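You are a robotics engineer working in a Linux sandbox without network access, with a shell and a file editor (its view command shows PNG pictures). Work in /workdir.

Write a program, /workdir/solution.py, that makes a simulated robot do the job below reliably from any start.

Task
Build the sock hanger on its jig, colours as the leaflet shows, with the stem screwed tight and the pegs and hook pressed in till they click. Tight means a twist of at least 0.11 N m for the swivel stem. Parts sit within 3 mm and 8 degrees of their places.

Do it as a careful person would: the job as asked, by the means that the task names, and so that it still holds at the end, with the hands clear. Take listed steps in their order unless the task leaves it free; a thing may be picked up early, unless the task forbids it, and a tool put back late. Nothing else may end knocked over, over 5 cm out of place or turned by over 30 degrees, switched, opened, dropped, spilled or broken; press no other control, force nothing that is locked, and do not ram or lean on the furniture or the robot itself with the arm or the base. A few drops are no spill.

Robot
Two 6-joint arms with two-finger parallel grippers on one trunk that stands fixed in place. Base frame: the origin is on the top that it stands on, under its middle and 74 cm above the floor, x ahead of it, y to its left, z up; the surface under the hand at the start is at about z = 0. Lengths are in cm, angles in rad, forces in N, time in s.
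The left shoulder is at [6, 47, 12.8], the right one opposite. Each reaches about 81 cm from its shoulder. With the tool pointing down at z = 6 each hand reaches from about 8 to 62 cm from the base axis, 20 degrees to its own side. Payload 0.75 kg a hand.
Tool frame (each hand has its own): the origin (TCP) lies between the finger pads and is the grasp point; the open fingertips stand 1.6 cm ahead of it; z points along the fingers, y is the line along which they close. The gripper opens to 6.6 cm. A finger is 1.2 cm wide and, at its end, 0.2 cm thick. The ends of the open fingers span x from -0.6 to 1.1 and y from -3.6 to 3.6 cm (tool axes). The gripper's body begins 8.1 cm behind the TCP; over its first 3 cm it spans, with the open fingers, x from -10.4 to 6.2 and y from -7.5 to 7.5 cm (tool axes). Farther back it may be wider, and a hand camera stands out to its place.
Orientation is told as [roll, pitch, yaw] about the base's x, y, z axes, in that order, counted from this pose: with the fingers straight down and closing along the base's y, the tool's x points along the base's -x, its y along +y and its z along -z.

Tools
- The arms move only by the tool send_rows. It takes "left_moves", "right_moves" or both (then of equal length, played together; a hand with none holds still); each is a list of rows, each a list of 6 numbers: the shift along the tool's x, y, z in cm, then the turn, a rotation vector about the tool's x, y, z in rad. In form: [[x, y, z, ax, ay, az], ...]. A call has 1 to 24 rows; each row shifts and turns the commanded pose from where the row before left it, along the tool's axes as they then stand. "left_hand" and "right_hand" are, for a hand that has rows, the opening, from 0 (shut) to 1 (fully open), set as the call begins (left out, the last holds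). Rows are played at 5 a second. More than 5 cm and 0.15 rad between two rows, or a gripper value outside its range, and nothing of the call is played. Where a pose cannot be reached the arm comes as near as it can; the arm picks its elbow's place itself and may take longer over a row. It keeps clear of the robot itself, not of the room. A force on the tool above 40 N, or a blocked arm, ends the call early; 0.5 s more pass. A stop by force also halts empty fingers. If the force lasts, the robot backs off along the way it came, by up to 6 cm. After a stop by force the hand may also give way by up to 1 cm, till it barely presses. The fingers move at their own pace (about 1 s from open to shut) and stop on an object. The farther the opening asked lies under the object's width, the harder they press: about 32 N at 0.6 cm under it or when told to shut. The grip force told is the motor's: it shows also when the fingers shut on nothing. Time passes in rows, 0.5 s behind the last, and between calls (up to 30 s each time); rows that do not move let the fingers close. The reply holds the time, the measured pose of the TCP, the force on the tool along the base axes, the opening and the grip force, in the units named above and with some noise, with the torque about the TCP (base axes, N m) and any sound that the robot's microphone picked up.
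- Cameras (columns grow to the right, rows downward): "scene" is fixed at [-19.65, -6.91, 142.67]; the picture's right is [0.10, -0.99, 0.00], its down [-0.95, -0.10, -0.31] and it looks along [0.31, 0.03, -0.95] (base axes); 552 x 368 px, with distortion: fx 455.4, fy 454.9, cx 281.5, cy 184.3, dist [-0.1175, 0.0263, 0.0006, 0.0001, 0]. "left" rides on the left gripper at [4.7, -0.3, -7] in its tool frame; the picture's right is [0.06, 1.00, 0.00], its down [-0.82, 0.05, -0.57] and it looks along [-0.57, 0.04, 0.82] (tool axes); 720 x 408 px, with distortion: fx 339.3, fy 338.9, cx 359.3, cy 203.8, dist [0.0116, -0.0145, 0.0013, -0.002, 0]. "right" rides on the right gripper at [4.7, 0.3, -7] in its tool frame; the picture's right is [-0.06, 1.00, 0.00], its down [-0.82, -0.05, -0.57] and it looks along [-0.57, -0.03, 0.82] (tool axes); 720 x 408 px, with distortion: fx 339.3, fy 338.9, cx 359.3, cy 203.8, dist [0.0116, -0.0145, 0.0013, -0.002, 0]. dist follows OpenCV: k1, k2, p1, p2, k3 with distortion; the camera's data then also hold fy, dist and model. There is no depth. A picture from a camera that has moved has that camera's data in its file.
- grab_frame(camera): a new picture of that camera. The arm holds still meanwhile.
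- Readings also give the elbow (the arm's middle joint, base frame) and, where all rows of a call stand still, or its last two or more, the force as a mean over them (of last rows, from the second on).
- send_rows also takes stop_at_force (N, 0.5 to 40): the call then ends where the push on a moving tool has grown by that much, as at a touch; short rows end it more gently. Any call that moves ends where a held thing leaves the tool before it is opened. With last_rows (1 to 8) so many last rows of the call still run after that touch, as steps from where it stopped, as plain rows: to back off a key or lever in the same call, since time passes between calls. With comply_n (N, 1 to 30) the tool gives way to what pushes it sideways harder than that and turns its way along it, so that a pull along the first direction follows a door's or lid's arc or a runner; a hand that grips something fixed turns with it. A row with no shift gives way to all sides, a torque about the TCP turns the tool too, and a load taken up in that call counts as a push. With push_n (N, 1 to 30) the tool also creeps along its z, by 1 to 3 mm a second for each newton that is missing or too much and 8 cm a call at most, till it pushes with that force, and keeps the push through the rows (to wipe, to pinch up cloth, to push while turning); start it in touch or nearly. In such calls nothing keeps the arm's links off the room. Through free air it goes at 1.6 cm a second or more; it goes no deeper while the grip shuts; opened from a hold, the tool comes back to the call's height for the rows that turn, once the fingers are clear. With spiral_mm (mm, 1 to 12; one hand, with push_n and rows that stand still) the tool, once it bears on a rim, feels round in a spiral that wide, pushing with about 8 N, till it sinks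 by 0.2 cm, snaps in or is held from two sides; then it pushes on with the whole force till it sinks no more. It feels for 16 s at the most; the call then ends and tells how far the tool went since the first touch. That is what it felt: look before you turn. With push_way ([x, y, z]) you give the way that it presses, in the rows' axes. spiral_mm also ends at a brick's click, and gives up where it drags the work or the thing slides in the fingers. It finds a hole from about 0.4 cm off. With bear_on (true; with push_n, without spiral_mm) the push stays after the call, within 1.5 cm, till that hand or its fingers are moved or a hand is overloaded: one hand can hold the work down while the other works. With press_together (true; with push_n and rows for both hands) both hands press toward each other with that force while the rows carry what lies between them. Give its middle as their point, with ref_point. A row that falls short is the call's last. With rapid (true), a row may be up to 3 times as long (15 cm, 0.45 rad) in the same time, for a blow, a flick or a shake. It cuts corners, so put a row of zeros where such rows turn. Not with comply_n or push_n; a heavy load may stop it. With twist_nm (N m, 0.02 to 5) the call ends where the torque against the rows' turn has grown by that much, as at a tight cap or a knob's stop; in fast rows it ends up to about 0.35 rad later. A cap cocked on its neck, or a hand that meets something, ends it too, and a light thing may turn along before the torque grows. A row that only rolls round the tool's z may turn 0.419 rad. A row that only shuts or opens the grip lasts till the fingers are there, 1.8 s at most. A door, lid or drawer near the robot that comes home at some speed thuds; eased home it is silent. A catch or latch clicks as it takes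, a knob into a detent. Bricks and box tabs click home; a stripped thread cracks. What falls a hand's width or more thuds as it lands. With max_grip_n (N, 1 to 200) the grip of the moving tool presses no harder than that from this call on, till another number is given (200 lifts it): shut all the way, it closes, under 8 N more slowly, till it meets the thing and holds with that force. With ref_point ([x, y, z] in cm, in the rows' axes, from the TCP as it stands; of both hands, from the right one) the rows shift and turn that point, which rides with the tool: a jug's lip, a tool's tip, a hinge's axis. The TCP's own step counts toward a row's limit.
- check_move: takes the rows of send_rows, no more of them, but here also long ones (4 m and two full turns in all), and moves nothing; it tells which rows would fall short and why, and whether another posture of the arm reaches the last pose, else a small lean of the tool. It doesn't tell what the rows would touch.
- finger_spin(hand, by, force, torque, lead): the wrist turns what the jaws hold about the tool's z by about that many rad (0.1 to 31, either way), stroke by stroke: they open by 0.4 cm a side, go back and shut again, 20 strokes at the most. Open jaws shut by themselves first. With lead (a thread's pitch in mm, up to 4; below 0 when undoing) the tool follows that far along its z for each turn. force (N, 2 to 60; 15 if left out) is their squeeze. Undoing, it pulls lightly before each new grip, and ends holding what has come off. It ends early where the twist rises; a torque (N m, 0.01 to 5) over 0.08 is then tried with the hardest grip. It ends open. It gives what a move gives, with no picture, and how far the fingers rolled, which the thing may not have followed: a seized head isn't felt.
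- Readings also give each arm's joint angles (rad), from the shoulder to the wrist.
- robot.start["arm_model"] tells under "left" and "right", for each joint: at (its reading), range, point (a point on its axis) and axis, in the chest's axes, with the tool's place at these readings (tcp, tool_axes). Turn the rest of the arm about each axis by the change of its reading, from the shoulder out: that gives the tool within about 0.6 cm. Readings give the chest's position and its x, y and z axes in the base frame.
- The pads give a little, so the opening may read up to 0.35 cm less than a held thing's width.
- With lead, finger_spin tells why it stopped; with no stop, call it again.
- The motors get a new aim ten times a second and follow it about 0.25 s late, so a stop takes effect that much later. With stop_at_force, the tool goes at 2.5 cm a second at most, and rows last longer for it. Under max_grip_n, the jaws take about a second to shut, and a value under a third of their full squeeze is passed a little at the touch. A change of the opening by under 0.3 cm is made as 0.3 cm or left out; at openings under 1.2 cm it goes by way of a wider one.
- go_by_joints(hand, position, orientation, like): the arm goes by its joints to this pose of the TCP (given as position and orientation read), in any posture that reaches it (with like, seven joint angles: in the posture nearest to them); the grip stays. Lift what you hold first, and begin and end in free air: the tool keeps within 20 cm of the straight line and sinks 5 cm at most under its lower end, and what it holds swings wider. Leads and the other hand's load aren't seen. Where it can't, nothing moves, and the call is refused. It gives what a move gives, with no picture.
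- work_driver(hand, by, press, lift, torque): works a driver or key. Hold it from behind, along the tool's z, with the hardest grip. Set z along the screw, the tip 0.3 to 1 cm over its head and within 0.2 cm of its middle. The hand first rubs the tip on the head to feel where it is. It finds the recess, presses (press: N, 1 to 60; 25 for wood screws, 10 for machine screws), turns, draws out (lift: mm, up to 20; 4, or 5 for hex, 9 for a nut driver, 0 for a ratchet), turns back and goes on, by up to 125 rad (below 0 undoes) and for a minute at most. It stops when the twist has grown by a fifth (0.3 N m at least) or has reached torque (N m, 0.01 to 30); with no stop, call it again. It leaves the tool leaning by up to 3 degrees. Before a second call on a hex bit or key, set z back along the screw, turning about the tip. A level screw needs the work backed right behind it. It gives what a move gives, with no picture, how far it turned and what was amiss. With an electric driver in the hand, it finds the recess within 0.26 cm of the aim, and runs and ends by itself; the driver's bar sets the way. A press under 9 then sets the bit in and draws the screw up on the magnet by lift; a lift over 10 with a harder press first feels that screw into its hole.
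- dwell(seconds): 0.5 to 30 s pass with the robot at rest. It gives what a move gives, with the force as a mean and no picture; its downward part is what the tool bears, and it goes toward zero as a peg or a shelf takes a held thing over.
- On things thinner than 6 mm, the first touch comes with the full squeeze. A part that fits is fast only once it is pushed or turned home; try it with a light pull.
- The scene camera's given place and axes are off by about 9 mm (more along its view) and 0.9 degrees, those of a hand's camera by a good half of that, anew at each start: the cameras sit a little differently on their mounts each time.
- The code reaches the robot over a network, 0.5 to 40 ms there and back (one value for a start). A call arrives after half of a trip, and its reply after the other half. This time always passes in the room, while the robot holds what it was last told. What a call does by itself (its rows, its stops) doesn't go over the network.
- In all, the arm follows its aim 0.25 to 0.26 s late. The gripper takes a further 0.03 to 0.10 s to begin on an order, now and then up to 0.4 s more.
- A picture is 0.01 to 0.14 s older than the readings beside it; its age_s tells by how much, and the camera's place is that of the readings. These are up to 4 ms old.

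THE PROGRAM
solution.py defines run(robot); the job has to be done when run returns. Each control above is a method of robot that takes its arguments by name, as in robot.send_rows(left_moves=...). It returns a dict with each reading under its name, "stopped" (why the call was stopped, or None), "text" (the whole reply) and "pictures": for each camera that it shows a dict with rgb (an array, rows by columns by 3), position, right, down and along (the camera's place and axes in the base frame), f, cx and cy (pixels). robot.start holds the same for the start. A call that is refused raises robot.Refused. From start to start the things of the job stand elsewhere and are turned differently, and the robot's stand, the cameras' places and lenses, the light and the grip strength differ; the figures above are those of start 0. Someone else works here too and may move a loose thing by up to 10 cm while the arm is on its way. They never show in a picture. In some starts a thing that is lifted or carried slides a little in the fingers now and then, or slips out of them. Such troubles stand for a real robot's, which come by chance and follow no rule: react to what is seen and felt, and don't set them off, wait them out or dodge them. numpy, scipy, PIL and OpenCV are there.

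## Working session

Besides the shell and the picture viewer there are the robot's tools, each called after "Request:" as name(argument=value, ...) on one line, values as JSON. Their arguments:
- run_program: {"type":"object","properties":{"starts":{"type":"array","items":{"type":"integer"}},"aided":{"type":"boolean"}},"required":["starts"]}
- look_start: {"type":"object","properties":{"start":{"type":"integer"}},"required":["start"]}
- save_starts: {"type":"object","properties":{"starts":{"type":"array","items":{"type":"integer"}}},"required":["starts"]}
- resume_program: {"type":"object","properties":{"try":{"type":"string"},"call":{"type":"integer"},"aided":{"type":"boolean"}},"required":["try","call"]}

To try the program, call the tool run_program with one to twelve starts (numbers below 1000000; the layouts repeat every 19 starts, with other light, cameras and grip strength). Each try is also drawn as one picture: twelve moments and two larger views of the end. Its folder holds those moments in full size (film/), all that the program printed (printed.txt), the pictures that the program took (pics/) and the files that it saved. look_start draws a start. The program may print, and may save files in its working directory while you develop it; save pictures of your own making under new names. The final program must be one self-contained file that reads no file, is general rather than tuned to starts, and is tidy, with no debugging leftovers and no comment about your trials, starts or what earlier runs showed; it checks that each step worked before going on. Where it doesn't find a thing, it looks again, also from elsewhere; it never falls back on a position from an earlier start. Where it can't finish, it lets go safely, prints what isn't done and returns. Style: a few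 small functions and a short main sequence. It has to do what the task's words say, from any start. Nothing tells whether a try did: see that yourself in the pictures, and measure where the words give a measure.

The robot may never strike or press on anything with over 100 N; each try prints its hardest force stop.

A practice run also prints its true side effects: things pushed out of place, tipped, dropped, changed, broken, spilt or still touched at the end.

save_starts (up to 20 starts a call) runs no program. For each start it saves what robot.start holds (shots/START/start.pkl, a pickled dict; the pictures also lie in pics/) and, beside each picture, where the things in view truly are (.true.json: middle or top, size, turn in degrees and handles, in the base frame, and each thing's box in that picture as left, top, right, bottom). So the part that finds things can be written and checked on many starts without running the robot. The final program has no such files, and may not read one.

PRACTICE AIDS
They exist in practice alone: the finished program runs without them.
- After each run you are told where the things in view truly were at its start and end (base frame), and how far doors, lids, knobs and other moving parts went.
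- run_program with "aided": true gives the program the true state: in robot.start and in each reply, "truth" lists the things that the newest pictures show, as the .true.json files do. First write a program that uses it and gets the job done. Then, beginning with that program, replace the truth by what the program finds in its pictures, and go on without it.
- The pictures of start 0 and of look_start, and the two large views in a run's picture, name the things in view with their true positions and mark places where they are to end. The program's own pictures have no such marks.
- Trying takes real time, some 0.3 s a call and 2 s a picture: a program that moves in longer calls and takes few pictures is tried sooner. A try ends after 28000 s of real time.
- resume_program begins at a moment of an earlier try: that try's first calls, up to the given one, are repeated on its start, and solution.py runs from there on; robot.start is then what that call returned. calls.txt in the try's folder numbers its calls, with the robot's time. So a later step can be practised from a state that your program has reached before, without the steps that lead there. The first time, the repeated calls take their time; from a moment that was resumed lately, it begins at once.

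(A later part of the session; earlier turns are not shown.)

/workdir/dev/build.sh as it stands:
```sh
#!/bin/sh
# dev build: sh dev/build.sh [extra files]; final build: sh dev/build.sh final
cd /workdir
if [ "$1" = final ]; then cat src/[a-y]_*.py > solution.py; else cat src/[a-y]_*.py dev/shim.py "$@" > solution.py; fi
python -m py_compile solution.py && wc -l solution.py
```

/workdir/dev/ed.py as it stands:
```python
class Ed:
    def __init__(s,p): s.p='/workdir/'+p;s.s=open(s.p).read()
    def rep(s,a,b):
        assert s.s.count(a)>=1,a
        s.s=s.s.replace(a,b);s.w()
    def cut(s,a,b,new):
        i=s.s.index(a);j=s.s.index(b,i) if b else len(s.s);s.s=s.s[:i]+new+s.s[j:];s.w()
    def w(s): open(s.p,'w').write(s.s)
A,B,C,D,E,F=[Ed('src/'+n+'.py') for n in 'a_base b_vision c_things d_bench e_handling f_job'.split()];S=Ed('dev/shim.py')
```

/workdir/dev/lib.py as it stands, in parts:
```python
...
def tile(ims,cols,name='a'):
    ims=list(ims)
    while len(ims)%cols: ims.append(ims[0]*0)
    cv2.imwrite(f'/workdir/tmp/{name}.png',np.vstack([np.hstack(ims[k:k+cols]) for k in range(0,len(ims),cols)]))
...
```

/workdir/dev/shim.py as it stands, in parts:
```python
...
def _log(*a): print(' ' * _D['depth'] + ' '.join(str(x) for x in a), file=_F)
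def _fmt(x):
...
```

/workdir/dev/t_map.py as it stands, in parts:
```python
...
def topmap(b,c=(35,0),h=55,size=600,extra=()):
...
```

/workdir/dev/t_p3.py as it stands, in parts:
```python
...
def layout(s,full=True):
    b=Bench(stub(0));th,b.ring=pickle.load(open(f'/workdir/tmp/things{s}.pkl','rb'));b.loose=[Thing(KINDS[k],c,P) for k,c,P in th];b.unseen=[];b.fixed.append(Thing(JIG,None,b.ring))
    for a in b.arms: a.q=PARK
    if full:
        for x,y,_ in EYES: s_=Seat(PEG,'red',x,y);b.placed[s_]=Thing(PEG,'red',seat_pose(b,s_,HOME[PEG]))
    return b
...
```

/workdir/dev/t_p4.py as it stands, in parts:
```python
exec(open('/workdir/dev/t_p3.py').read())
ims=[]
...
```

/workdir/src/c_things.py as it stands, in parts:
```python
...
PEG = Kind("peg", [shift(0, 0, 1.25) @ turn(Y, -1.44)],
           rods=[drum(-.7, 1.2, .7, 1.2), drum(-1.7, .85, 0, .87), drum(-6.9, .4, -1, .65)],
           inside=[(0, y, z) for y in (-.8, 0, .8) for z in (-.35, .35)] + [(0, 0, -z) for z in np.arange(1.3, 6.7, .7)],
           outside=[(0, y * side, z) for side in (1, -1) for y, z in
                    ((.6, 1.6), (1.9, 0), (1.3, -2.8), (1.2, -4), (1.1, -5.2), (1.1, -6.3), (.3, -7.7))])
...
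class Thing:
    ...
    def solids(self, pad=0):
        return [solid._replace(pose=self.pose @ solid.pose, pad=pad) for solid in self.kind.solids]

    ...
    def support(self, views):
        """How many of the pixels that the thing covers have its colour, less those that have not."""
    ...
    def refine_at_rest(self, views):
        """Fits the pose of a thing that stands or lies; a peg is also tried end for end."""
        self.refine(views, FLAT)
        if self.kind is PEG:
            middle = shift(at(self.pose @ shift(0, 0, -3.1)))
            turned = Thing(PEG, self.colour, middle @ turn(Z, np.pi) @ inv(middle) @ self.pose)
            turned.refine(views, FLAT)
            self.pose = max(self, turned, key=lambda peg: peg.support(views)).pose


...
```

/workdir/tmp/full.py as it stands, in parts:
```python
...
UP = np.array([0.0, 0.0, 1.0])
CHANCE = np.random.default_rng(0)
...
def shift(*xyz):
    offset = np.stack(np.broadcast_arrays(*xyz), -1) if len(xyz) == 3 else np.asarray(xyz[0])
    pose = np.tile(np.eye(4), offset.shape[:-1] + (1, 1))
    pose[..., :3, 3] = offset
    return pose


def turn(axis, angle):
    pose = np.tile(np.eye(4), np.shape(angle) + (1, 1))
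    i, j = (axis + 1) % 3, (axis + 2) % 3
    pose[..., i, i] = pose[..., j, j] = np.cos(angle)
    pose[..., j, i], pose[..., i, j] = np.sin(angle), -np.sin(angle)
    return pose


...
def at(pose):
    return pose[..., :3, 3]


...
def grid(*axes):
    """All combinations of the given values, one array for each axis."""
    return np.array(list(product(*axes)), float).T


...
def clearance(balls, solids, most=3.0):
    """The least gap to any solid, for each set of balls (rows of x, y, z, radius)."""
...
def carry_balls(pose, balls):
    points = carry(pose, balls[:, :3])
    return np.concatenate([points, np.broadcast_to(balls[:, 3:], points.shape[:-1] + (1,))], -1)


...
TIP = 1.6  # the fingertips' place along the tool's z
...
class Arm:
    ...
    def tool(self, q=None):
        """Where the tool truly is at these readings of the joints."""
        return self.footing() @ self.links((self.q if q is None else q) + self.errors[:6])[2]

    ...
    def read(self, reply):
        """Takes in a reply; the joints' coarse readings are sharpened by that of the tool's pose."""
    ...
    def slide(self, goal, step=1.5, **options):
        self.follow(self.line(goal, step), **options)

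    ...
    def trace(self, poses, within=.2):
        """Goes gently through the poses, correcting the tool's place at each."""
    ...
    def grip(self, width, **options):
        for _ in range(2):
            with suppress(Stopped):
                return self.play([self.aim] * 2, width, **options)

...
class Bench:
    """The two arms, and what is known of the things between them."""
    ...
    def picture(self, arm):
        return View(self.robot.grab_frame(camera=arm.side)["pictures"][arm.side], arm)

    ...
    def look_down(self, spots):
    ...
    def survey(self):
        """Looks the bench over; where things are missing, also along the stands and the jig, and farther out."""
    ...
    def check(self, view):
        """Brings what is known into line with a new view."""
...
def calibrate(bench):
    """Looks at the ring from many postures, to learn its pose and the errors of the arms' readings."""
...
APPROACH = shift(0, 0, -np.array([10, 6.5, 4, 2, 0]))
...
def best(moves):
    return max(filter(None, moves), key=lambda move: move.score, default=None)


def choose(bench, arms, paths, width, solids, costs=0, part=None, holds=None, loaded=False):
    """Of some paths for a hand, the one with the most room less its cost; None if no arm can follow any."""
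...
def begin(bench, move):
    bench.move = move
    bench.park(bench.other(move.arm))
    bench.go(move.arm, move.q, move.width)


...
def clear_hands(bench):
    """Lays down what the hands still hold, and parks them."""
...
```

```bash
cd /workdir; ls dev; cat dev/lib.py; cat dev/t_p3.py; cat dev/t_st.py; cat dev/t_map.py; cat dev/ol.sh dev/lg.sh
```

```text
build.sh
cal0.py
calib0.py
core.py
e10.py
e2.py
e3.py
e4.py
e5.py
e6.py
e7.py
e8.py
e9.py
ed.py
errfit.py
hist.py
j1.py
kin.py
lg.sh
lib.py
ol.sh
pics.py
presses.py
s1.py
sheet.py
shim.py
t_a.py
t_b.py
t_c5.py
t_c6.py
t_col.py
t_find.py
t_fing.py
t_fl.py
t_foot.py
t_g.py
t_grasp.py
t_i5.py
t_ins.py
t_j.py
t_leaf.py
t_map.py
t_moved.py
t_p3.py
t_p4.py
t_plan.py
t_plan2.py
t_plan3.py
t_ring.py
t_s5.py
t_see.py
t_sheet.py
t_side.py
t_st.py
t_tmp.py
t_w.py
t_w2.py
t_w3.py
t_w4.py
t_w5.py
t_x1.py
t_x2.py
t_zoom.py
vis0.py
x.sh
x1.py
x2.py
x3.py
import glob,pickle,time,sys,json
src=''.join(open(f).read() for f in sorted(glob.glob('/workdir/src/[a-y]_*.py')))
open('/workdir/tmp/full.py','w').write(src)
exec(compile(src,'/workdir/tmp/full.py','exec'))
np.set_printoptions(linewidth=200,suppress=True,precision=2)
class Rb: pass
def stub(s=0):
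    r=Rb();r.start=pickle.load(open(f'/workdir/shots/{s}/start.pkl','rb'));return r
def tile(ims,cols,name='a'):
    ims=list(ims)
    while len(ims)%cols: ims.append(ims[0]*0)
    cv2.imwrite(f'/workdir/tmp/{name}.png',np.vstack([np.hstack(ims[k:k+cols]) for k in range(0,len(ims),cols)]))
def load(run,name='views.pkl',remask=True):
    d=pickle.load(open(sorted(glob.glob(f'/workdir/runs/{run}/{name}'))[-1],'rb'));r=stub(0);arms={}
    for side,a in d['arms'].items():
        arms[side]=Arm(r,side);arms[side].__dict__.update(a)
    V=[]
    for x in d['views']:
        v=View.__new__(View);v.__dict__.update(x);v.arm=A=arms[x['arm']];V.append(v);A.q=v.q
        if remask:
            v.clear=np.pad(np.ones(np.subtract(v.size[::-1], 6), np.uint8), 3)
            for p in A.fingers(): v.hide(p)
    return V,arms,d
def truth(s):
    T={}
    for f in glob.glob(f'/workdir/shots/{s%19}/pics/*.true.json'):
        for t in json.load(open(f))['things']: T[(t['name'],tuple(t['centre']))]=t
    return list(T.values())
PAL=dict(blue=(255,120,0),red=(0,0,255),yellow=(0,255,255),white=(255,255,255),wood=(30,90,130),black=(160,0,160))
def draw(v,things,scale=1):
    im=v.rgb[...,::-1].copy();im=cv2.resize(im,None,fx=scale,fy=scale,interpolation=cv2.INTER_AREA if scale<1 else cv2.INTER_CUBIC)
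    for t in things:
        for p in t.kind.pieces: cv2.polylines(im,[(((hull(v.project(carry(t.pose,p)))+.5)*scale-.5).clip(-3000,3000)*8).astype(np.int32)],True,(255,0,255),1,cv2.LINE_AA,3)
    return im
def scatter(x,y,g=None,title='',size=(300,250)):
    im=np.full((size[1],size[0],3),255,np.uint8);a,b=np.abs(x).max()*1.05+1e-9,np.abs(y).max()*1.05+1e-9
    cv2.line(im,(0,size[1]//2),(size[0],size[1]//2),(200,)*3);cv2.line(im,(size[0]//2,0),(size[0]//2,size[1]),(200,)*3);cv2.rectangle(im,(0,0),(size[0]-1,size[1]-1),(0,0,0))
    C=np.random.default_rng(0).integers(0,220,(500,3))
    for k,(u,v) in enumerate(zip(x,y)): cv2.circle(im,(int((u/a+1)/2*size[0]),int((1-v/b)/2*size[1])),2,C[0 if g is None else int(g[k])].tolist(),-1)
    cv2.putText(im,'%s x%.3g y%.3g'%(title,a,b),(3,12),0,.42,(0,0,0));return im
KINDS={k.name:k for k in (PEG,STEM,HOOK,STAND,LEAFLET)}
class Dump:
    def __init__(s,run):
        s.d=d=pickle.load(open(glob.glob(f'/workdir/runs/{run}/dump.pkl')[0],'rb'));s.b=s.bench(d['state']);s.W=d['W'];s.ev=d['events']
    def bench(s,st):
        if isinstance(st,int): st=s.ev[st]['state']
        b=Bench(stub(0));T=lambda x:Thing(KINDS[x[0]],x[1],x[2].copy())
        b.ring=st['ring'];b.loose=[T(x) for x in st['loose']];b.unseen=UNSEEN if st['unseen'] else []
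        b.placed={Seat(KINDS[x[2]],x[3],x[0],x[1]):T(x[2:]) for x in st['placed']}
        if b.ring is not None: b.fixed.append(Thing(JIG,None,b.ring))
        for a in b.arms:
            a.__dict__.update(st['arms'][a.side]);a.load=a.load and T(a.load)
        return b
    def view(s,n):
        x=s.d['views'][n];v=View.__new__(View);v.__dict__.update(x);v.rgb=cv2.imdecode(x['rgb'],1);v.arm=s.b.arms[x['arm']=='right'];v.maps={};v.n=n;v.uncover();return v
    def true(s,v,name):
        return [carry(s.W,np.array([t['centre']]))[0] for t in v.truth if t['name'].endswith(name)]
def crop(v,p,im,size=(300,300),scale=1):
    c=v.project(np.array([p]))[0];M=np.array([[scale,0,size[0]/2-scale*c[0]],[0,scale,size[1]/2-scale*c[1]]]);return cv2.warpAffine(im,M,size,flags=cv2.INTER_CUBIC)
# per-peg feasibility by grip family, other pegs removed
exec(open('/workdir/dev/t_map.py').read())
FOOT.solids=Kind("foot", [], rods=[drum(0, 11, .6, 11), drum(0, 8, 17, 8)]).solids
def layout(s,full=True):
    b=Bench(stub(0));th,b.ring=pickle.load(open(f'/workdir/tmp/things{s}.pkl','rb'));b.loose=[Thing(KINDS[k],c,P) for k,c,P in th];b.unseen=[];b.fixed.append(Thing(JIG,None,b.ring))
    for a in b.arms: a.q=PARK
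    if full:
        for x,y,_ in EYES: s_=Seat(PEG,'red',x,y);b.placed[s_]=Thing(PEG,'red',seat_pose(b,s_,HOME[PEG]))
    return b
if 't_p3' in sys.argv[0]:
  out=[]
  for s in map(int,sys.argv[1:]):
    b=layout(s);pegs=[t for t in b.loose if t.kind is PEG];rest=[t for t in b.loose if t.kind is not PEG];P=dict(b.placed)
    for p in pegs:
        b.loose=rest+[p];r=lambda gs:max([m.room for m in (plan_grasp(b,p,g) for g in gs) if m],default=-9)
        b.placed=P
        t=r([MOUNTING_GRIPS[PEG]])
        if t>.5: out.append((s,t,*[1]*5));continue
        G0=[Grip(0,3.2,ANY_TILT,[0])]+[Grip(a,2.2,ANY_TILT,[0]) for a in (2.4,3.6,4.8)]
        f=r(G0)
        if f>.5: out.append((s,t,f,*[1]*4));continue
        f2=r([Grip(5.8,1.9,ANY_TILT,[0]),Grip(4.8,2.0,ANY_TILT,[0])])
        f3=r([Grip(a,2.6,ANY_TILT,[-15,15]) for a in (2.4,3.6,4.8)]);f4=r([Grip(a,3.2,ANY_TILT,[-30,30]) for a in (2.4,3.6,4.8)])
        b.placed={};f5=r(G0)
        out.append((s,t,f,f2,f3,f4,f5));print(s,at(p.pose)[:2].round(),np.array(out[-1][1:]),flush=True)
  out=np.array(out);print(len(out),'take',(out[:,1]>.5).sum(),'free',(out[:,2]>.5).sum())
# refit of stands from check views
exec(open('/workdir/dev/lib.py').read())
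import os
if os.environ.get('P'): exec(open(os.environ['P']).read())
rng=np.random.default_rng(1);R=[];ims=[]
for run in sys.argv[1:]:
    D_=Dump(run)
    for e,ev in enumerate(D_.ev):
        if ev['name']!='check': continue
        b=D_.bench(e);v=D_.view(int(ev['args'][1][4:]))
        for t in b.things():
            if t.kind is not STAND and t.kind is not PEG and t.kind is not LEAFLET: t.hide_in([v])
        for st in b.all(STAND,'wood'):
            m,seen=st.match([v]);T=[x for x in v.truth if x['name']=='peg stand' and norm(x['centre'][:2]-at(st.pose)[:2])<7]
            if seen<.1 or not T: continue
            c=carry(D_.W,np.array([T[0]['centre']]))[0];p0=st.pose.copy();spot=v.onto(np.array([[360,140.]]),1)[0]
            corners=carry(p0,grid((-11,-5,0,5,11),(-5.8,5.8),[0]).T);k=norm(corners-spot,axis=1).argmin();loc=carry(inv(p0),corners[k:k+1])
            if norm((corners[k]-spot)[:2])>9: continue
            t0=time.time();st.refine([v],(.7,.7,0,0,0,.05),blurs=(12,5,2));d0=norm(carry(st.pose,loc)-corners[k]);e1=norm((at(st.pose)-c)[:2]);p1=st.pose.copy()
            st.pose=shift(*rng.normal(0,1.2,2),0)@p0@turn(Z,rng.normal(0,.06));dp=norm(carry(st.pose,loc)-corners[k]);st.refine([v],(.7,.7,0,0,0,.05),blurs=(12,5,2));d1=norm(carry(st.pose,loc)-corners[k])
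            R.append((seen,norm((at(p0)-c)[:2]),e1,d0,dp,d1,(time.time()-t0)/2))
            if e1>R[-1][1]+.35 or R[-1][1]>1:
                print(run,e,np.array(R[-1]));st.pose=p1
                if e1>R[-1][1]+.35 and len(ims)<8: ims.append(cv2.resize(np.hstack([draw(v,[st]),np.dstack([v.colour('wood')*v.clear]*3)]),None,fx=.5,fy=.5))
R=np.array(R);print(len(R));print('seen e0 e1 drift pert after t');print(np.percentile(R,[10,50,75,90,97,100],0))
if ims: tile(ims,2)
# top-down map of the model at events: t_map.py RUN:ev[:x,y,halfsize] ...
exec(open('/workdir/dev/lib.py').read())
def topmap(b,c=(35,0),h=55,size=600,extra=()):
    im=np.full((size,size,3),(120,150,120),np.uint8);s=size/2/h
    px=lambda p:(np.c_[size/2-(p[:,1]-c[1])*s,size/2-(p[:,0]-c[0])*s]).astype(np.float32)
    for t in sorted(b.things(),key=lambda t:t.kind is PEG):
        for p in t.kind.pieces:
            q=hull(px(carry(t.pose,p))).astype(np.int32)
            if t.kind is PEG: cv2.fillConvexPoly(im,q,PAL[t.colour])
            cv2.polylines(im,[q],True,(0,0,0),1,cv2.LINE_AA)
    for P,col in extra:
        for u in px(P[:,:3]): cv2.circle(im,tuple(u.astype(int).tolist()),2,col,-1)
    return im
if __name__=='__main__' and 't_map' in sys.argv[0]:
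    ims=[]
    for a in sys.argv[1:]:
        run,ev,*c=a.split(':');D_=Dump(run);b=D_.bench(int(ev));c=eval(c[0]) if c else (35,0,55)
        ims.append(topmap(b,c[:2],c[2]))
    tile(ims,2)
#!/bin/sh
# short outline: one line per mount
for r in "$@"; do echo "== $r"; awk '
/^> mount/{printf "\n%s %s c%s:",$3,$4,$(NF-2)}
/^> clear_hands/{printf " [clear]"}
/> (take|push|lay_down|set_in|press_peg|tighten_stem|survey|stroke|inspect|leave) /{n=$2; printf " %s",n; if(n=="take"||n=="push") printf "(%s %s c%s)",substr($3,6,1),$5,$(NF-2)}
/> watch /{printf " w"}
/> press /{printf " P"}
/HEARD/{printf " *%s*",$NF}
/^ *!! /{m=$0; sub(/^ *!! [a-z_]+ /,"",m); if(m!=last) printf " !!{c%s %s}",c,substr(m,9,48); last=m}
$1=="."{c=$2; last=""}' /workdir/runs/$r/log.txt; echo; done
#!/bin/sh
# lg.sh RUN from to : log lines between two call numbers (all detail);  lg.sh RUN : outline
f=$(ls -d /workdir/runs/$1)/log.txt
if [ -z "$2" ]; then grep -vE '^ *(\. [0-9]+ |miss|pic |match |[a-z]+ (peg|stem|hook|stand|leaflet)@)' $f | sed 's/  */ /g' | cut -c1-${W:-170}
else awk -v a=$2 -v b=$3 '$1=="."{c=$2} c>=a&&c<=b' $f | sed 's/  */ /g' | awk '$1=="miss"{printf " %s",$0;next}{printf "\n%s",substr($0,1,'${W:-170}')}'; echo; fi
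```

```bash
cd /workdir; export OMP_NUM_THREADS=1; cat > /tmp/e.py <<'E'
exec(open('/workdir/dev/ed.py').read())
C.rep("self.pose = max(self, turned, key=lambda peg: peg.support(views)).pose","""if turned.support(views) > 1.12 * abs(self.support(views)):
                self.pose = turned.pose""")
E
python /tmp/e.py; (time python dev/t_p3.py 0 1 2 3 4 5 > tmp/o1.txt) 2>&1 | grep real & python dev/t_p3.py 6 7 8 9 10 11 > tmp/o2.txt; wait; cat tmp/o1.txt tmp/o2.txt
```

```text
real	0m18.131s
0 [23. 36.] [-3.1   0.43 -0.62 -0.59  0.13  0.43]
0 [ 42. -29.] [-0.69 -0.67 -0.7  -0.67 -0.69 -0.67]
0 [ 29. -18.] [-0.6   0.13 -0.73  0.36  0.72  0.13]
0 [ 18. -36.] [-9.21  0.49 -0.61 -0.1  -0.5   0.49]
1 [ 34. -42.] [-0.69 -0.18 -0.61 -0.6  -0.6  -0.18]
1 [11. 18.] [-0.69 -0.69 -0.72 -0.69 -0.7  -0.69]
1 [34. 11.] [-0.21 -0.1  -1.53 -0.12 -0.1  -0.08]
1 [19. 14.] [-0.68 -0.18 -0.62 -0.63 -0.69 -0.18]
2 [54. -1.] [-9.    0.18 -9.   -0.11 -0.28  0.8 ]
3 [48. 29.] [-0.71  0.15 -0.37 -0.01  0.39  0.15]
3 [38. 24.] [-0.7  -0.34 -0.61 -0.6  -0.56 -0.59]
4 [ 43. -13.] [-0.59 -0.08 -0.67 -0.59 -0.59 -0.08]
4 [ 31. -11.] [ 0.41  0.3  -0.69  0.37  0.21  0.61]
4 [28. 31.] [-0.72 -0.7  -0.68 -0.62 -0.67 -0.7 ]
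4 [45. 27.] [-0.79  0.47  0.51  0.6   0.8   0.47]
4 [37. 23.] [-0.26 -0.35 -0.04 -0.45 -0.32 -0.31]
5 [ 48. -39.] [-0.68  0.41 -0.59  0.06  0.17  0.41]
5 [30. 34.] [ 0.15  0.14 -0.61 -0.6  -0.17  0.14]
71 take 27 free 53
6 [ 37. -14.] [-0.64 -0.41 -0.66 -0.5  -0.56 -0.41]
7 [26. 17.] [ 0.26  0.26 -0.58  0.29  0.04  0.26]
7 [17. 24.] [-0.71 -0.33 -0.64 -0.6  -0.69 -0.33]
7 [47.  1.] [-0.21  0.31 -9.    0.8   0.43  0.74]
8 [22. 27.] [-0.68 -0.14 -0.61 -0.7  -0.64 -0.14]
8 [24. 39.] [-2.12 -0.59 -0.62 -0.62 -0.61 -0.59]
8 [53. -9.] [-0.82  0.48 -9.    0.65  0.24  0.48]
8 [54. -6.] [-9.   -0.61 -0.72 -0.56 -0.69 -0.61]
9 [ 37. -43.] [-0.71 -0.58 -0.62 -0.59 -0.6  -0.58]
9 [38. 14.] [-0.02  0.31 -1.13 -0.33  0.16  0.31]
11 [18. 38.] [-0.68 -0.4  -0.56 -0.25 -0.37 -0.4 ]
11 [37. 23.] [-0.62  0.48 -0.93  0.48  0.55  0.4 ]
11 [ 33. -14.] [-0.69  0.06 -0.18  0.32  0.8   0.06]
71 take 30 free 58
```

```bash
cd /workdir; export OMP_NUM_THREADS=1; cat > dev/t_maps.py <<'E'
exec(open('/workdir/dev/t_p3.py').read().split("if 't_p3'")[0])
ims=[]
for s in map(int,sys.argv[1:]):
    im=topmap(layout(s,False),(35,0),56,660)[110:560].copy();cv2.putText(im,str(s),(5,20),0,.7,(0,0,0),2);ims.append(im)
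tile(ims,2)
E
python dev/t_maps.py 0 1 3 4 8 11
```

```text
Traceback (most recent call last):
  File "/workdir/dev/t_maps.py", line 1, in <module>
    exec(open('/workdir/dev/t_p3.py').read().split("if 't_p3'")[0])
    ~~~~^^^^^^^^^^^^^^^^^^^^^^^^^^^^^^^^^^^^^^^^^^^^^^^^^^^^^^^^^^^
  File "<string>", line 2, in <module>
  File "<string>", line 17, in <module>
ValueError: not enough values to unpack (expected at least 2, got 1)
```

View /workdir/tmp/a.png

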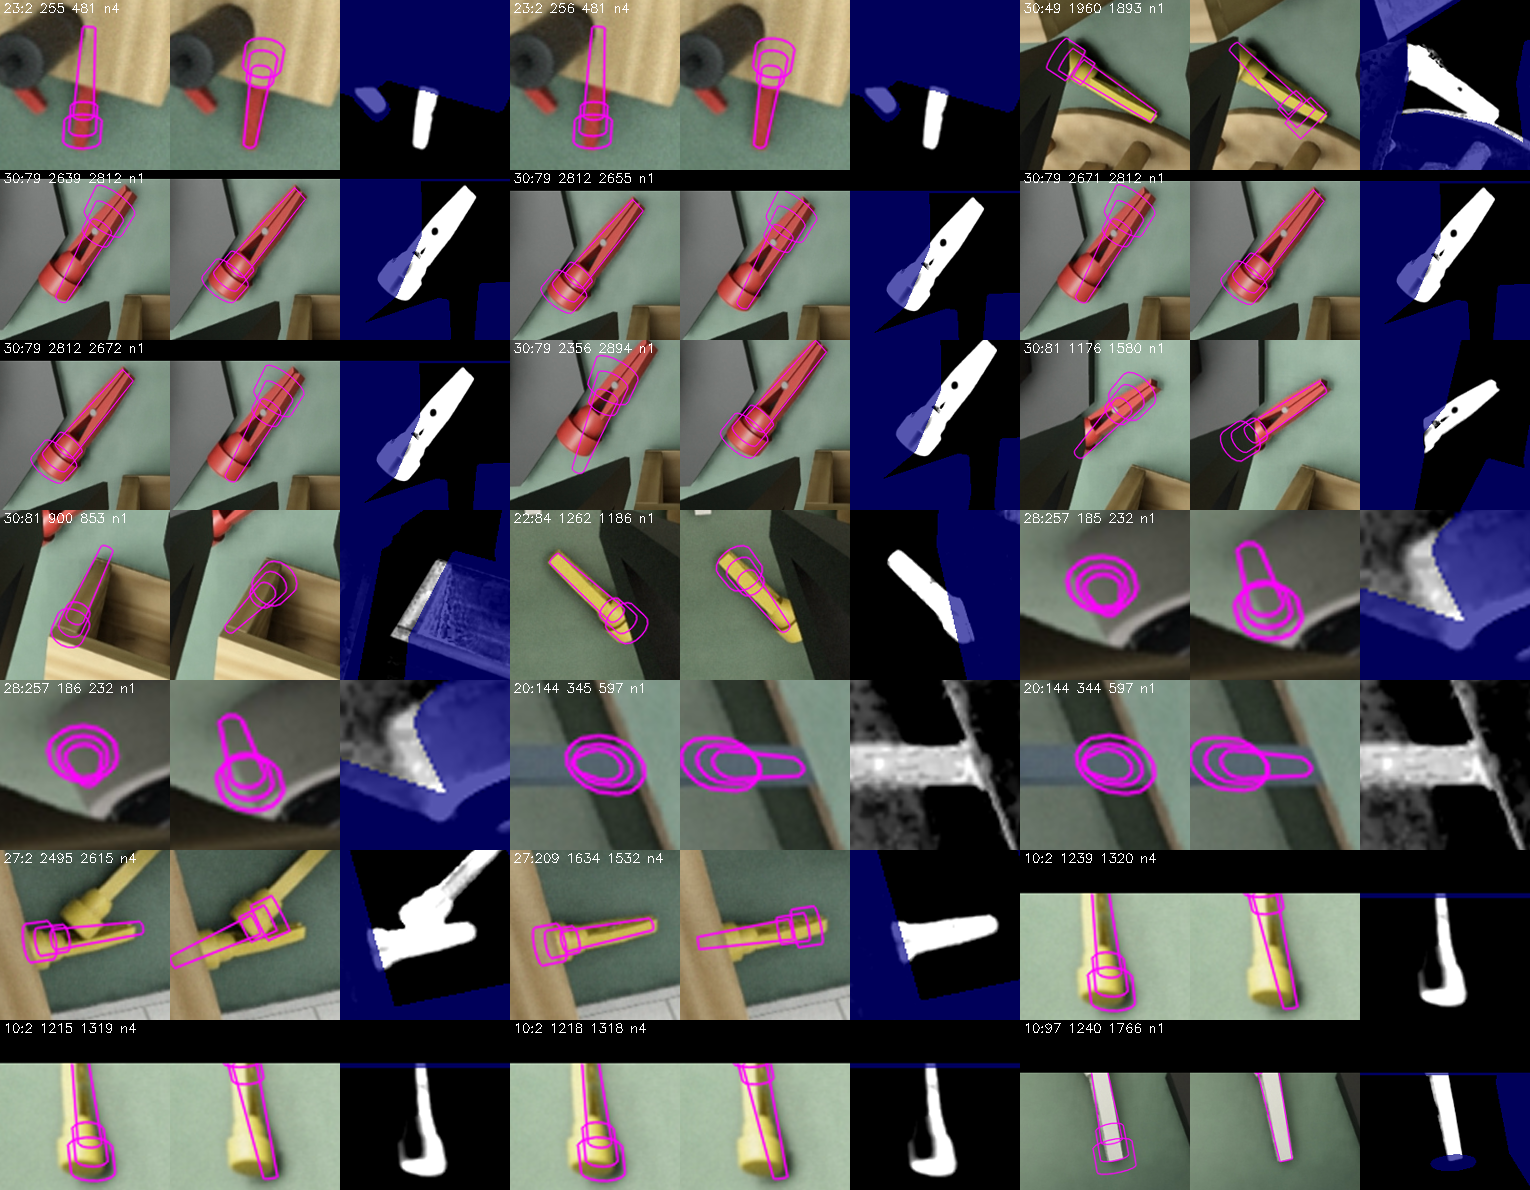

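```bash
cd /workdir; export OMP_NUM_THREADS=1; mv dev/t_maps.py dev/t_lay.py; python dev/t_lay.py 0 1 3 4 8 11
```

```text
(no output)
```

View /workdir/tmp/a.png

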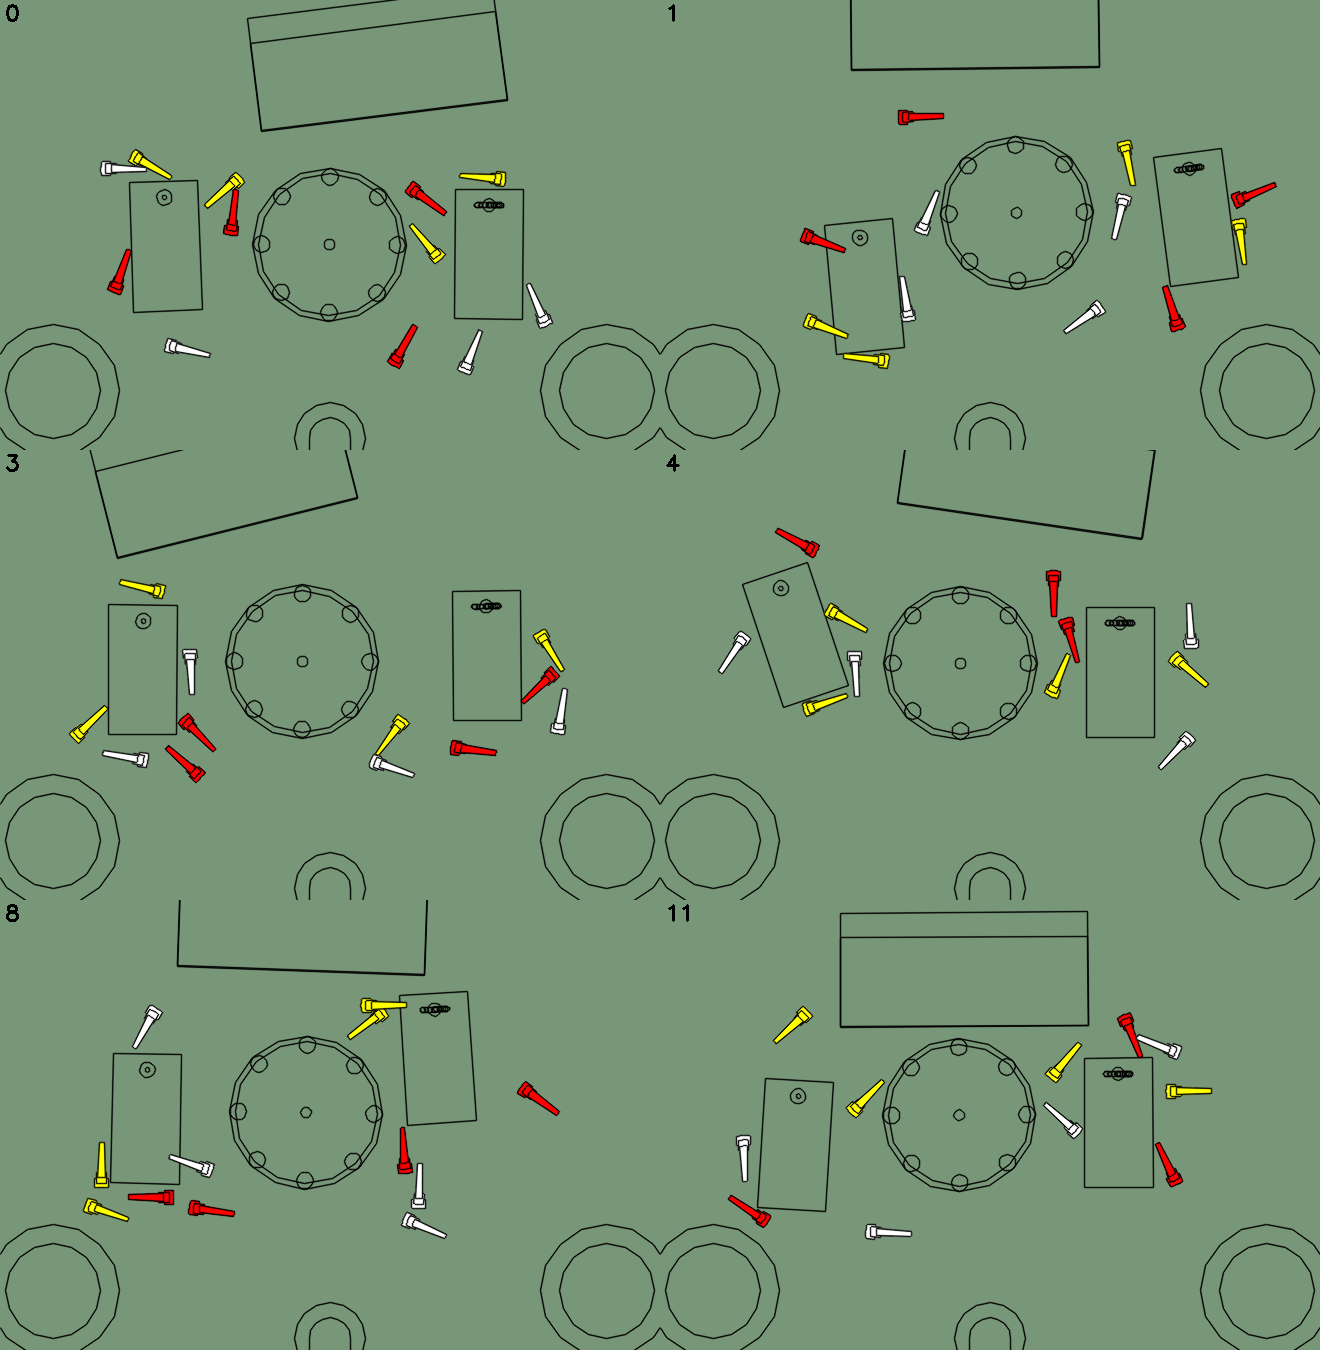

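```bash
cd /workdir; cat dev/x3.py; cat > dev/x4.py <<'E'


def _run(robot):
    bench = Bench(robot)
    calibrate(bench); bench.survey()
    n = 0
    trials = [(4, 1.57, .0, 0), (4, 3.14, .3, 0), (4, -1.57, .3, 1.57), (2.6, 0, .3, 0), (5.3, 1.57, .3, 0), (2.6, 3.14, 0, 1.57), (4, 2.3, .3, 1.57), (5.3, 3.14, .45, 1.57), (2.6, 1.57, .3, 0), (4, .8, .3, 0)]
    for along, alpha, lean, roll in trials:
        pegs = [t for t in bench.loose if t.kind is PEG]
        moves = []
        for peg in pegs:
            heading = np.arctan2(peg.pose[Y, Z], peg.pose[X, Z])
            spot = at(peg.pose @ shift(0, 0, -along))
            side, flip, sg = grid((1.57, -1.57), (0, np.pi), (1, -1))
            tools = shift(spot) @ turn(Z, heading + side) @ turn(Y, np.pi - lean) @ turn(Z, roll + flip) @ shift(-.2, 0, -TIP)
            way = np.c_[np.cos(heading + sg * alpha), np.sin(heading + sg * alpha), 0 * sg]
            paths = np.concatenate([shift(0, 0, 1) @ tools[:, None] @ APPROACH, shift(np.arange(0, 4.1, 1)[:, None] * way[:, None]) @ tools[:, None]], 1)
            ok = clearance(carry_balls(shift(4 * way + .3 * UP) @ peg.pose, PEG.balls), bench.solids([peg])) > 1
            if ok.any(): moves.append(choose(bench, bench.arms, paths[ok], 0, bench.solids([peg]), CHANCE.uniform(0, .5), peg))
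        move = best(moves); peg = move.part; arm = move.arm
        _log('TRIAL', along, alpha, lean, roll, _fmt(move))
        try:
            begin(bench, move._replace(width=3.3)); bench.check(bench.picture(arm)); p0 = peg.pose.copy()
            d = at(p0 @ shift(0, 0, -along)) - at(move.poses[5] @ shift(.2, 0, TIP))
            poses = shift(d) @ move.poses
            arm.grip(0); arm.trace(poses[1:5], .15)
            sag = arm.sag
            for pose in poses[5:]:
                arm.slide(pose, .3); arm.sag = sag
            arm.slide(shift(0, 0, 2) @ arm.tool()); arm.slide(arm.tool() @ APPROACH[0])
            peg.pose = shift(at(poses[-1]) - at(poses[5])) @ peg.pose
            for view in bench.look_down([at(peg.pose)[:2]]): bench.check(view)
            new = min([t for t in bench.loose if t.kind is PEG and t.colour == peg.colour], key=lambda t: norm(at(t.pose) - at(peg.pose)))
            h0, h1 = (np.degrees(np.arctan2(p[Y, Z], p[X, Z])) for p in (p0, new.pose))
            print('along', along, 'alpha', alpha, 'lean', lean, 'roll', roll, 'wanted', (at(poses[-1]) - at(poses[5]))[:2], 'got', (at(new.pose @ shift(0, 0, -along)) - at(p0 @ shift(0, 0, -along)))[:2], 'turn %.0f' % ((h1 - h0 + 180) % 360 - 180))
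        except Trouble as e:
            print('Trouble', e); clear_hands(bench)
    clear_hands(bench)
E
sh dev/build.sh dev/x4.py
```

```text
_rl = read_leaflet
def read_leaflet(bench): return _rl(bench)[12:]
1547 solution.py
```

Request:
run_program(starts=[0,3], aided=true)

```text
start 0: the program ran to its end; ended at 526 s after 289 calls; force stops 0; side effects: none; picture: runs/035_start0/film.png
truly, at the start (base frame, cm): hanging peg middle [43.4, 34.9, 0.8], turned -92.0 degrees; hanging peg middle [13.0, -24.4, 0.8], turned -22.0 degrees; hanging peg middle [12.9, 23.8, 0.8], turned -103.0 degrees; hanging peg middle [21.0, -35.3, 0.8], turned 23.0 degrees; hanging peg middle [31.4, -16.2, 0.9], turned -49.0 degrees; hanging peg middle [39.8, 18.0, 0.8], turned 131.0 degrees; hanging peg middle [42.5, -25.7, 0.8], turned 87.0 degrees; hanging peg middle [43.9, 30.4, 0.8], turned -122.0 degrees; hanging peg middle [26.2, 35.1, 0.8], turned -19.0 degrees; hanging peg middle [38.6, -16.4, 0.8], turned -126.0 degrees; hanging peg middle [36.3, 16.3, 0.9], turned -56.0 degrees; hanging peg middle [14.0, -12.8, 0.8], turned -29.0 degrees; swivel stem middle [38.7, 28.0, 10.5], turned -88.0 degrees; swivel hook middle [37.8, -27.0, 12.1], turned -90.0 degrees; hanger ring middle [31.0, 0.0, 8.9], turned -90.0 degrees; peg stand middle [29.5, -27.0, 4.3], turned -90.0 degrees
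truly, at the end (base frame, cm): hanging peg middle [43.4, 37.5, 0.9], turned -11.0 degrees; hanging peg middle [12.3, -26.2, 0.9], turned -103.0 degrees; hanging peg middle [12.3, 23.1, 0.8], turned -105.0 degrees; hanging peg middle [21.0, -35.3, 0.8], turned 23.0 degrees; hanging peg middle [31.4, -16.2, 0.9], turned -49.0 degrees; hanging peg middle [39.8, 18.0, 0.8], turned 131.0 degrees; hanging peg middle [42.5, -25.7, 0.8], turned 87.0 degrees; hanging peg middle [44.0, 30.3, 0.9], turned -72.0 degrees; hanging peg middle [26.2, 35.1, 0.8], turned -19.0 degrees; hanging peg middle [38.6, -16.4, 0.8], turned -126.0 degrees; hanging peg middle [36.3, 16.3, 0.9], turned -56.0 degrees; hanging peg middle [15.6, -9.8, 0.9], turned -105.0 degrees; swivel stem middle [38.7, 28.0, 10.5], turned -88.0 degrees; swivel hook middle [37.8, -27.0, 12.1], turned -90.0 degrees; peg stand middle [30.4, 27.7, 4.3], turned -88.0 degrees; peg stand middle [29.5, -27.0, 4.3], turned -90.0 degrees
along 4 alpha 1.57 lean 0.0 roll 0 wanted [-1.53 -3.7 ] got [-0.71 -1.67] turn 14
along 4 alpha 3.14 lean 0.3 roll 0 wanted [ 3.48 -1.97] got [0.4  0.18] turn 1
along 4 alpha -1.57 lean 0.3 roll 1.57 wanted [1.89 3.52] got [-0.12 -0.  ] turn -0
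along 2.6 alpha 0 lean 0.3 roll 0 wanted [0.07 4.  ] got [-0.46  1.82] turn 1
along 5.3 alpha 1.57 lean 0.3 roll 0 wanted [1.9  3.52] got [1.42 3.48] turn 3
along 2.6 alpha 3.14 lean 0 roll 1.57 wanted [-0.98 -3.88] got [-0.72 -0.34] turn -1
along 4 alpha 2.3 lean 0.3 roll 1.57 wanted [ 1.09 -3.85] got [0.21 0.13] turn -2
along 5.3 alpha 3.14 lean 0.45 roll 1.57 wanted [-0.98 -3.88] got [ 0.13 -0.37] turn -1
along 2.6 alpha 1.57 lean 0.3 roll 0 wanted [-1.87 -3.54] got [-0.39 -0.76] turn 7
along 4 alpha 0.8 lean 0.3 roll 0 wanted [2.93 2.72] got [0.34 0.69] turn -7
calls 289 pics 63 real 380 cpu 39

start 3: the program ran to its end; ended at 492 s after 281 calls; force stops 1, the hardest at 49 N; side effects: none; picture: runs/035_start3/film.png
truly, at the start (base frame, cm): hanging peg middle [34.2, 23.8, 0.8], turned -178.0 degrees; hanging peg middle [18.0, -10.4, 0.9], turned -58.0 degrees; hanging peg middle [19.8, 34.8, 0.8], turned 80.0 degrees; hanging peg middle [27.6, -39.0, 0.8], turned -10.0 degrees; hanging peg middle [37.6, -37.2, 0.8], turned -148.0 degrees; hanging peg middle [48.4, 32.2, 0.8], turned 79.0 degrees; hanging peg middle [23.3, -10.0, 0.9], turned 93.0 degrees; hanging peg middle [25.4, 40.9, 0.8], turned -46.0 degrees; hanging peg middle [23.6, 22.5, 0.9], turned -85.0 degrees; hanging peg middle [31.7, -35.2, 0.9], turned -150.0 degrees; hanging peg middle [18.8, 24.9, 0.8], turned 48.0 degrees; hanging peg middle [21.0, -24.0, 0.8], turned -97.0 degrees; swivel stem middle [42.8, 32.0, 10.5], turned -90.0 degrees; swivel hook middle [45.3, -26.3, 12.1], turned -90.0 degrees; hanger ring middle [36.0, 5.0, 8.9], turned -90.0 degrees; peg stand middle [37.0, -26.3, 4.3], turned -90.0 degrees
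truly, at the end (base frame, cm): hanging peg middle [34.2, 23.8, 0.8], turned -178.0 degrees; hanging peg middle [16.6, -10.5, 0.9], turned 170.0 degrees; hanging peg middle [19.8, 34.8, 0.8], turned 80.0 degrees; hanging peg middle [27.2, -42.0, 0.8], turned -170.0 degrees; hanging peg middle [38.8, -37.3, 0.9], turned -68.0 degrees; hanging peg middle [48.4, 32.2, 0.8], turned 79.0 degrees; hanging peg middle [24.9, -10.7, 0.9], turned -164.0 degrees; hanging peg middle [25.4, 40.9, 0.8], turned -46.0 degrees; hanging peg middle [23.8, 20.6, 0.9], turned -54.0 degrees; hanging peg middle [31.7, -35.2, 0.9], turned -150.0 degrees; hanging peg middle [18.8, 24.9, 0.8], turned 48.0 degrees; hanging peg middle [21.0, -24.1, 0.8], turned -97.0 degrees; swivel stem middle [42.8, 32.0, 10.5], turned -90.0 degrees; swivel hook middle [45.3, -26.3, 12.1], turned -90.0 degrees; peg stand middle [34.5, 32.0, 4.3], turned -90.0 degrees; peg stand middle [37.0, -26.3, 4.3], turned -90.0 degrees
along 4 alpha 1.57 lean 0.0 roll 0 wanted [-3.79  1.29] got [-0.96  0.53] turn 6
along 4 alpha 3.14 lean 0.3 roll 0 wanted [-2.84 -2.82] got [-0.17 -1.94] turn -8
along 4 alpha -1.57 lean 0.3 roll 1.57 wanted [-0.75 -3.93] got [-0.07 -1.21] turn 7
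along 2.6 alpha 0 lean 0.3 roll 0 wanted [ 3.22 -2.37] got [ 1.58 -0.86] turn 2
along 5.3 alpha 1.57 lean 0.3 roll 0 wanted [-0.23 -3.99] got [ 0.11 -1.86] turn 12
along 2.6 alpha 3.14 lean 0 roll 1.57 wanted [-0.91 -3.9 ] got [-0.51 -0.28] turn -5
along 4 alpha 2.3 lean 0.3 roll 1.57 wanted [-3.64 -1.66] got [ 0.19 -0.11] turn 1
along 5.3 alpha 3.14 lean 0.45 roll 1.57 wanted [-0.51 -3.97] got [-0.04 -0.18] turn 0
Trouble stopped in row 5 (right hand): the force on the tool passed its limit at 49 N (the readings are from after the stop); the commanded pose is now the measured one
along 4 alpha 0.8 lean 0.3 roll 0 wanted [ 3.91 -0.86] got [ 1.06 -0.03] turn -7
calls 281 pics 62 real 363 cpu 41
```

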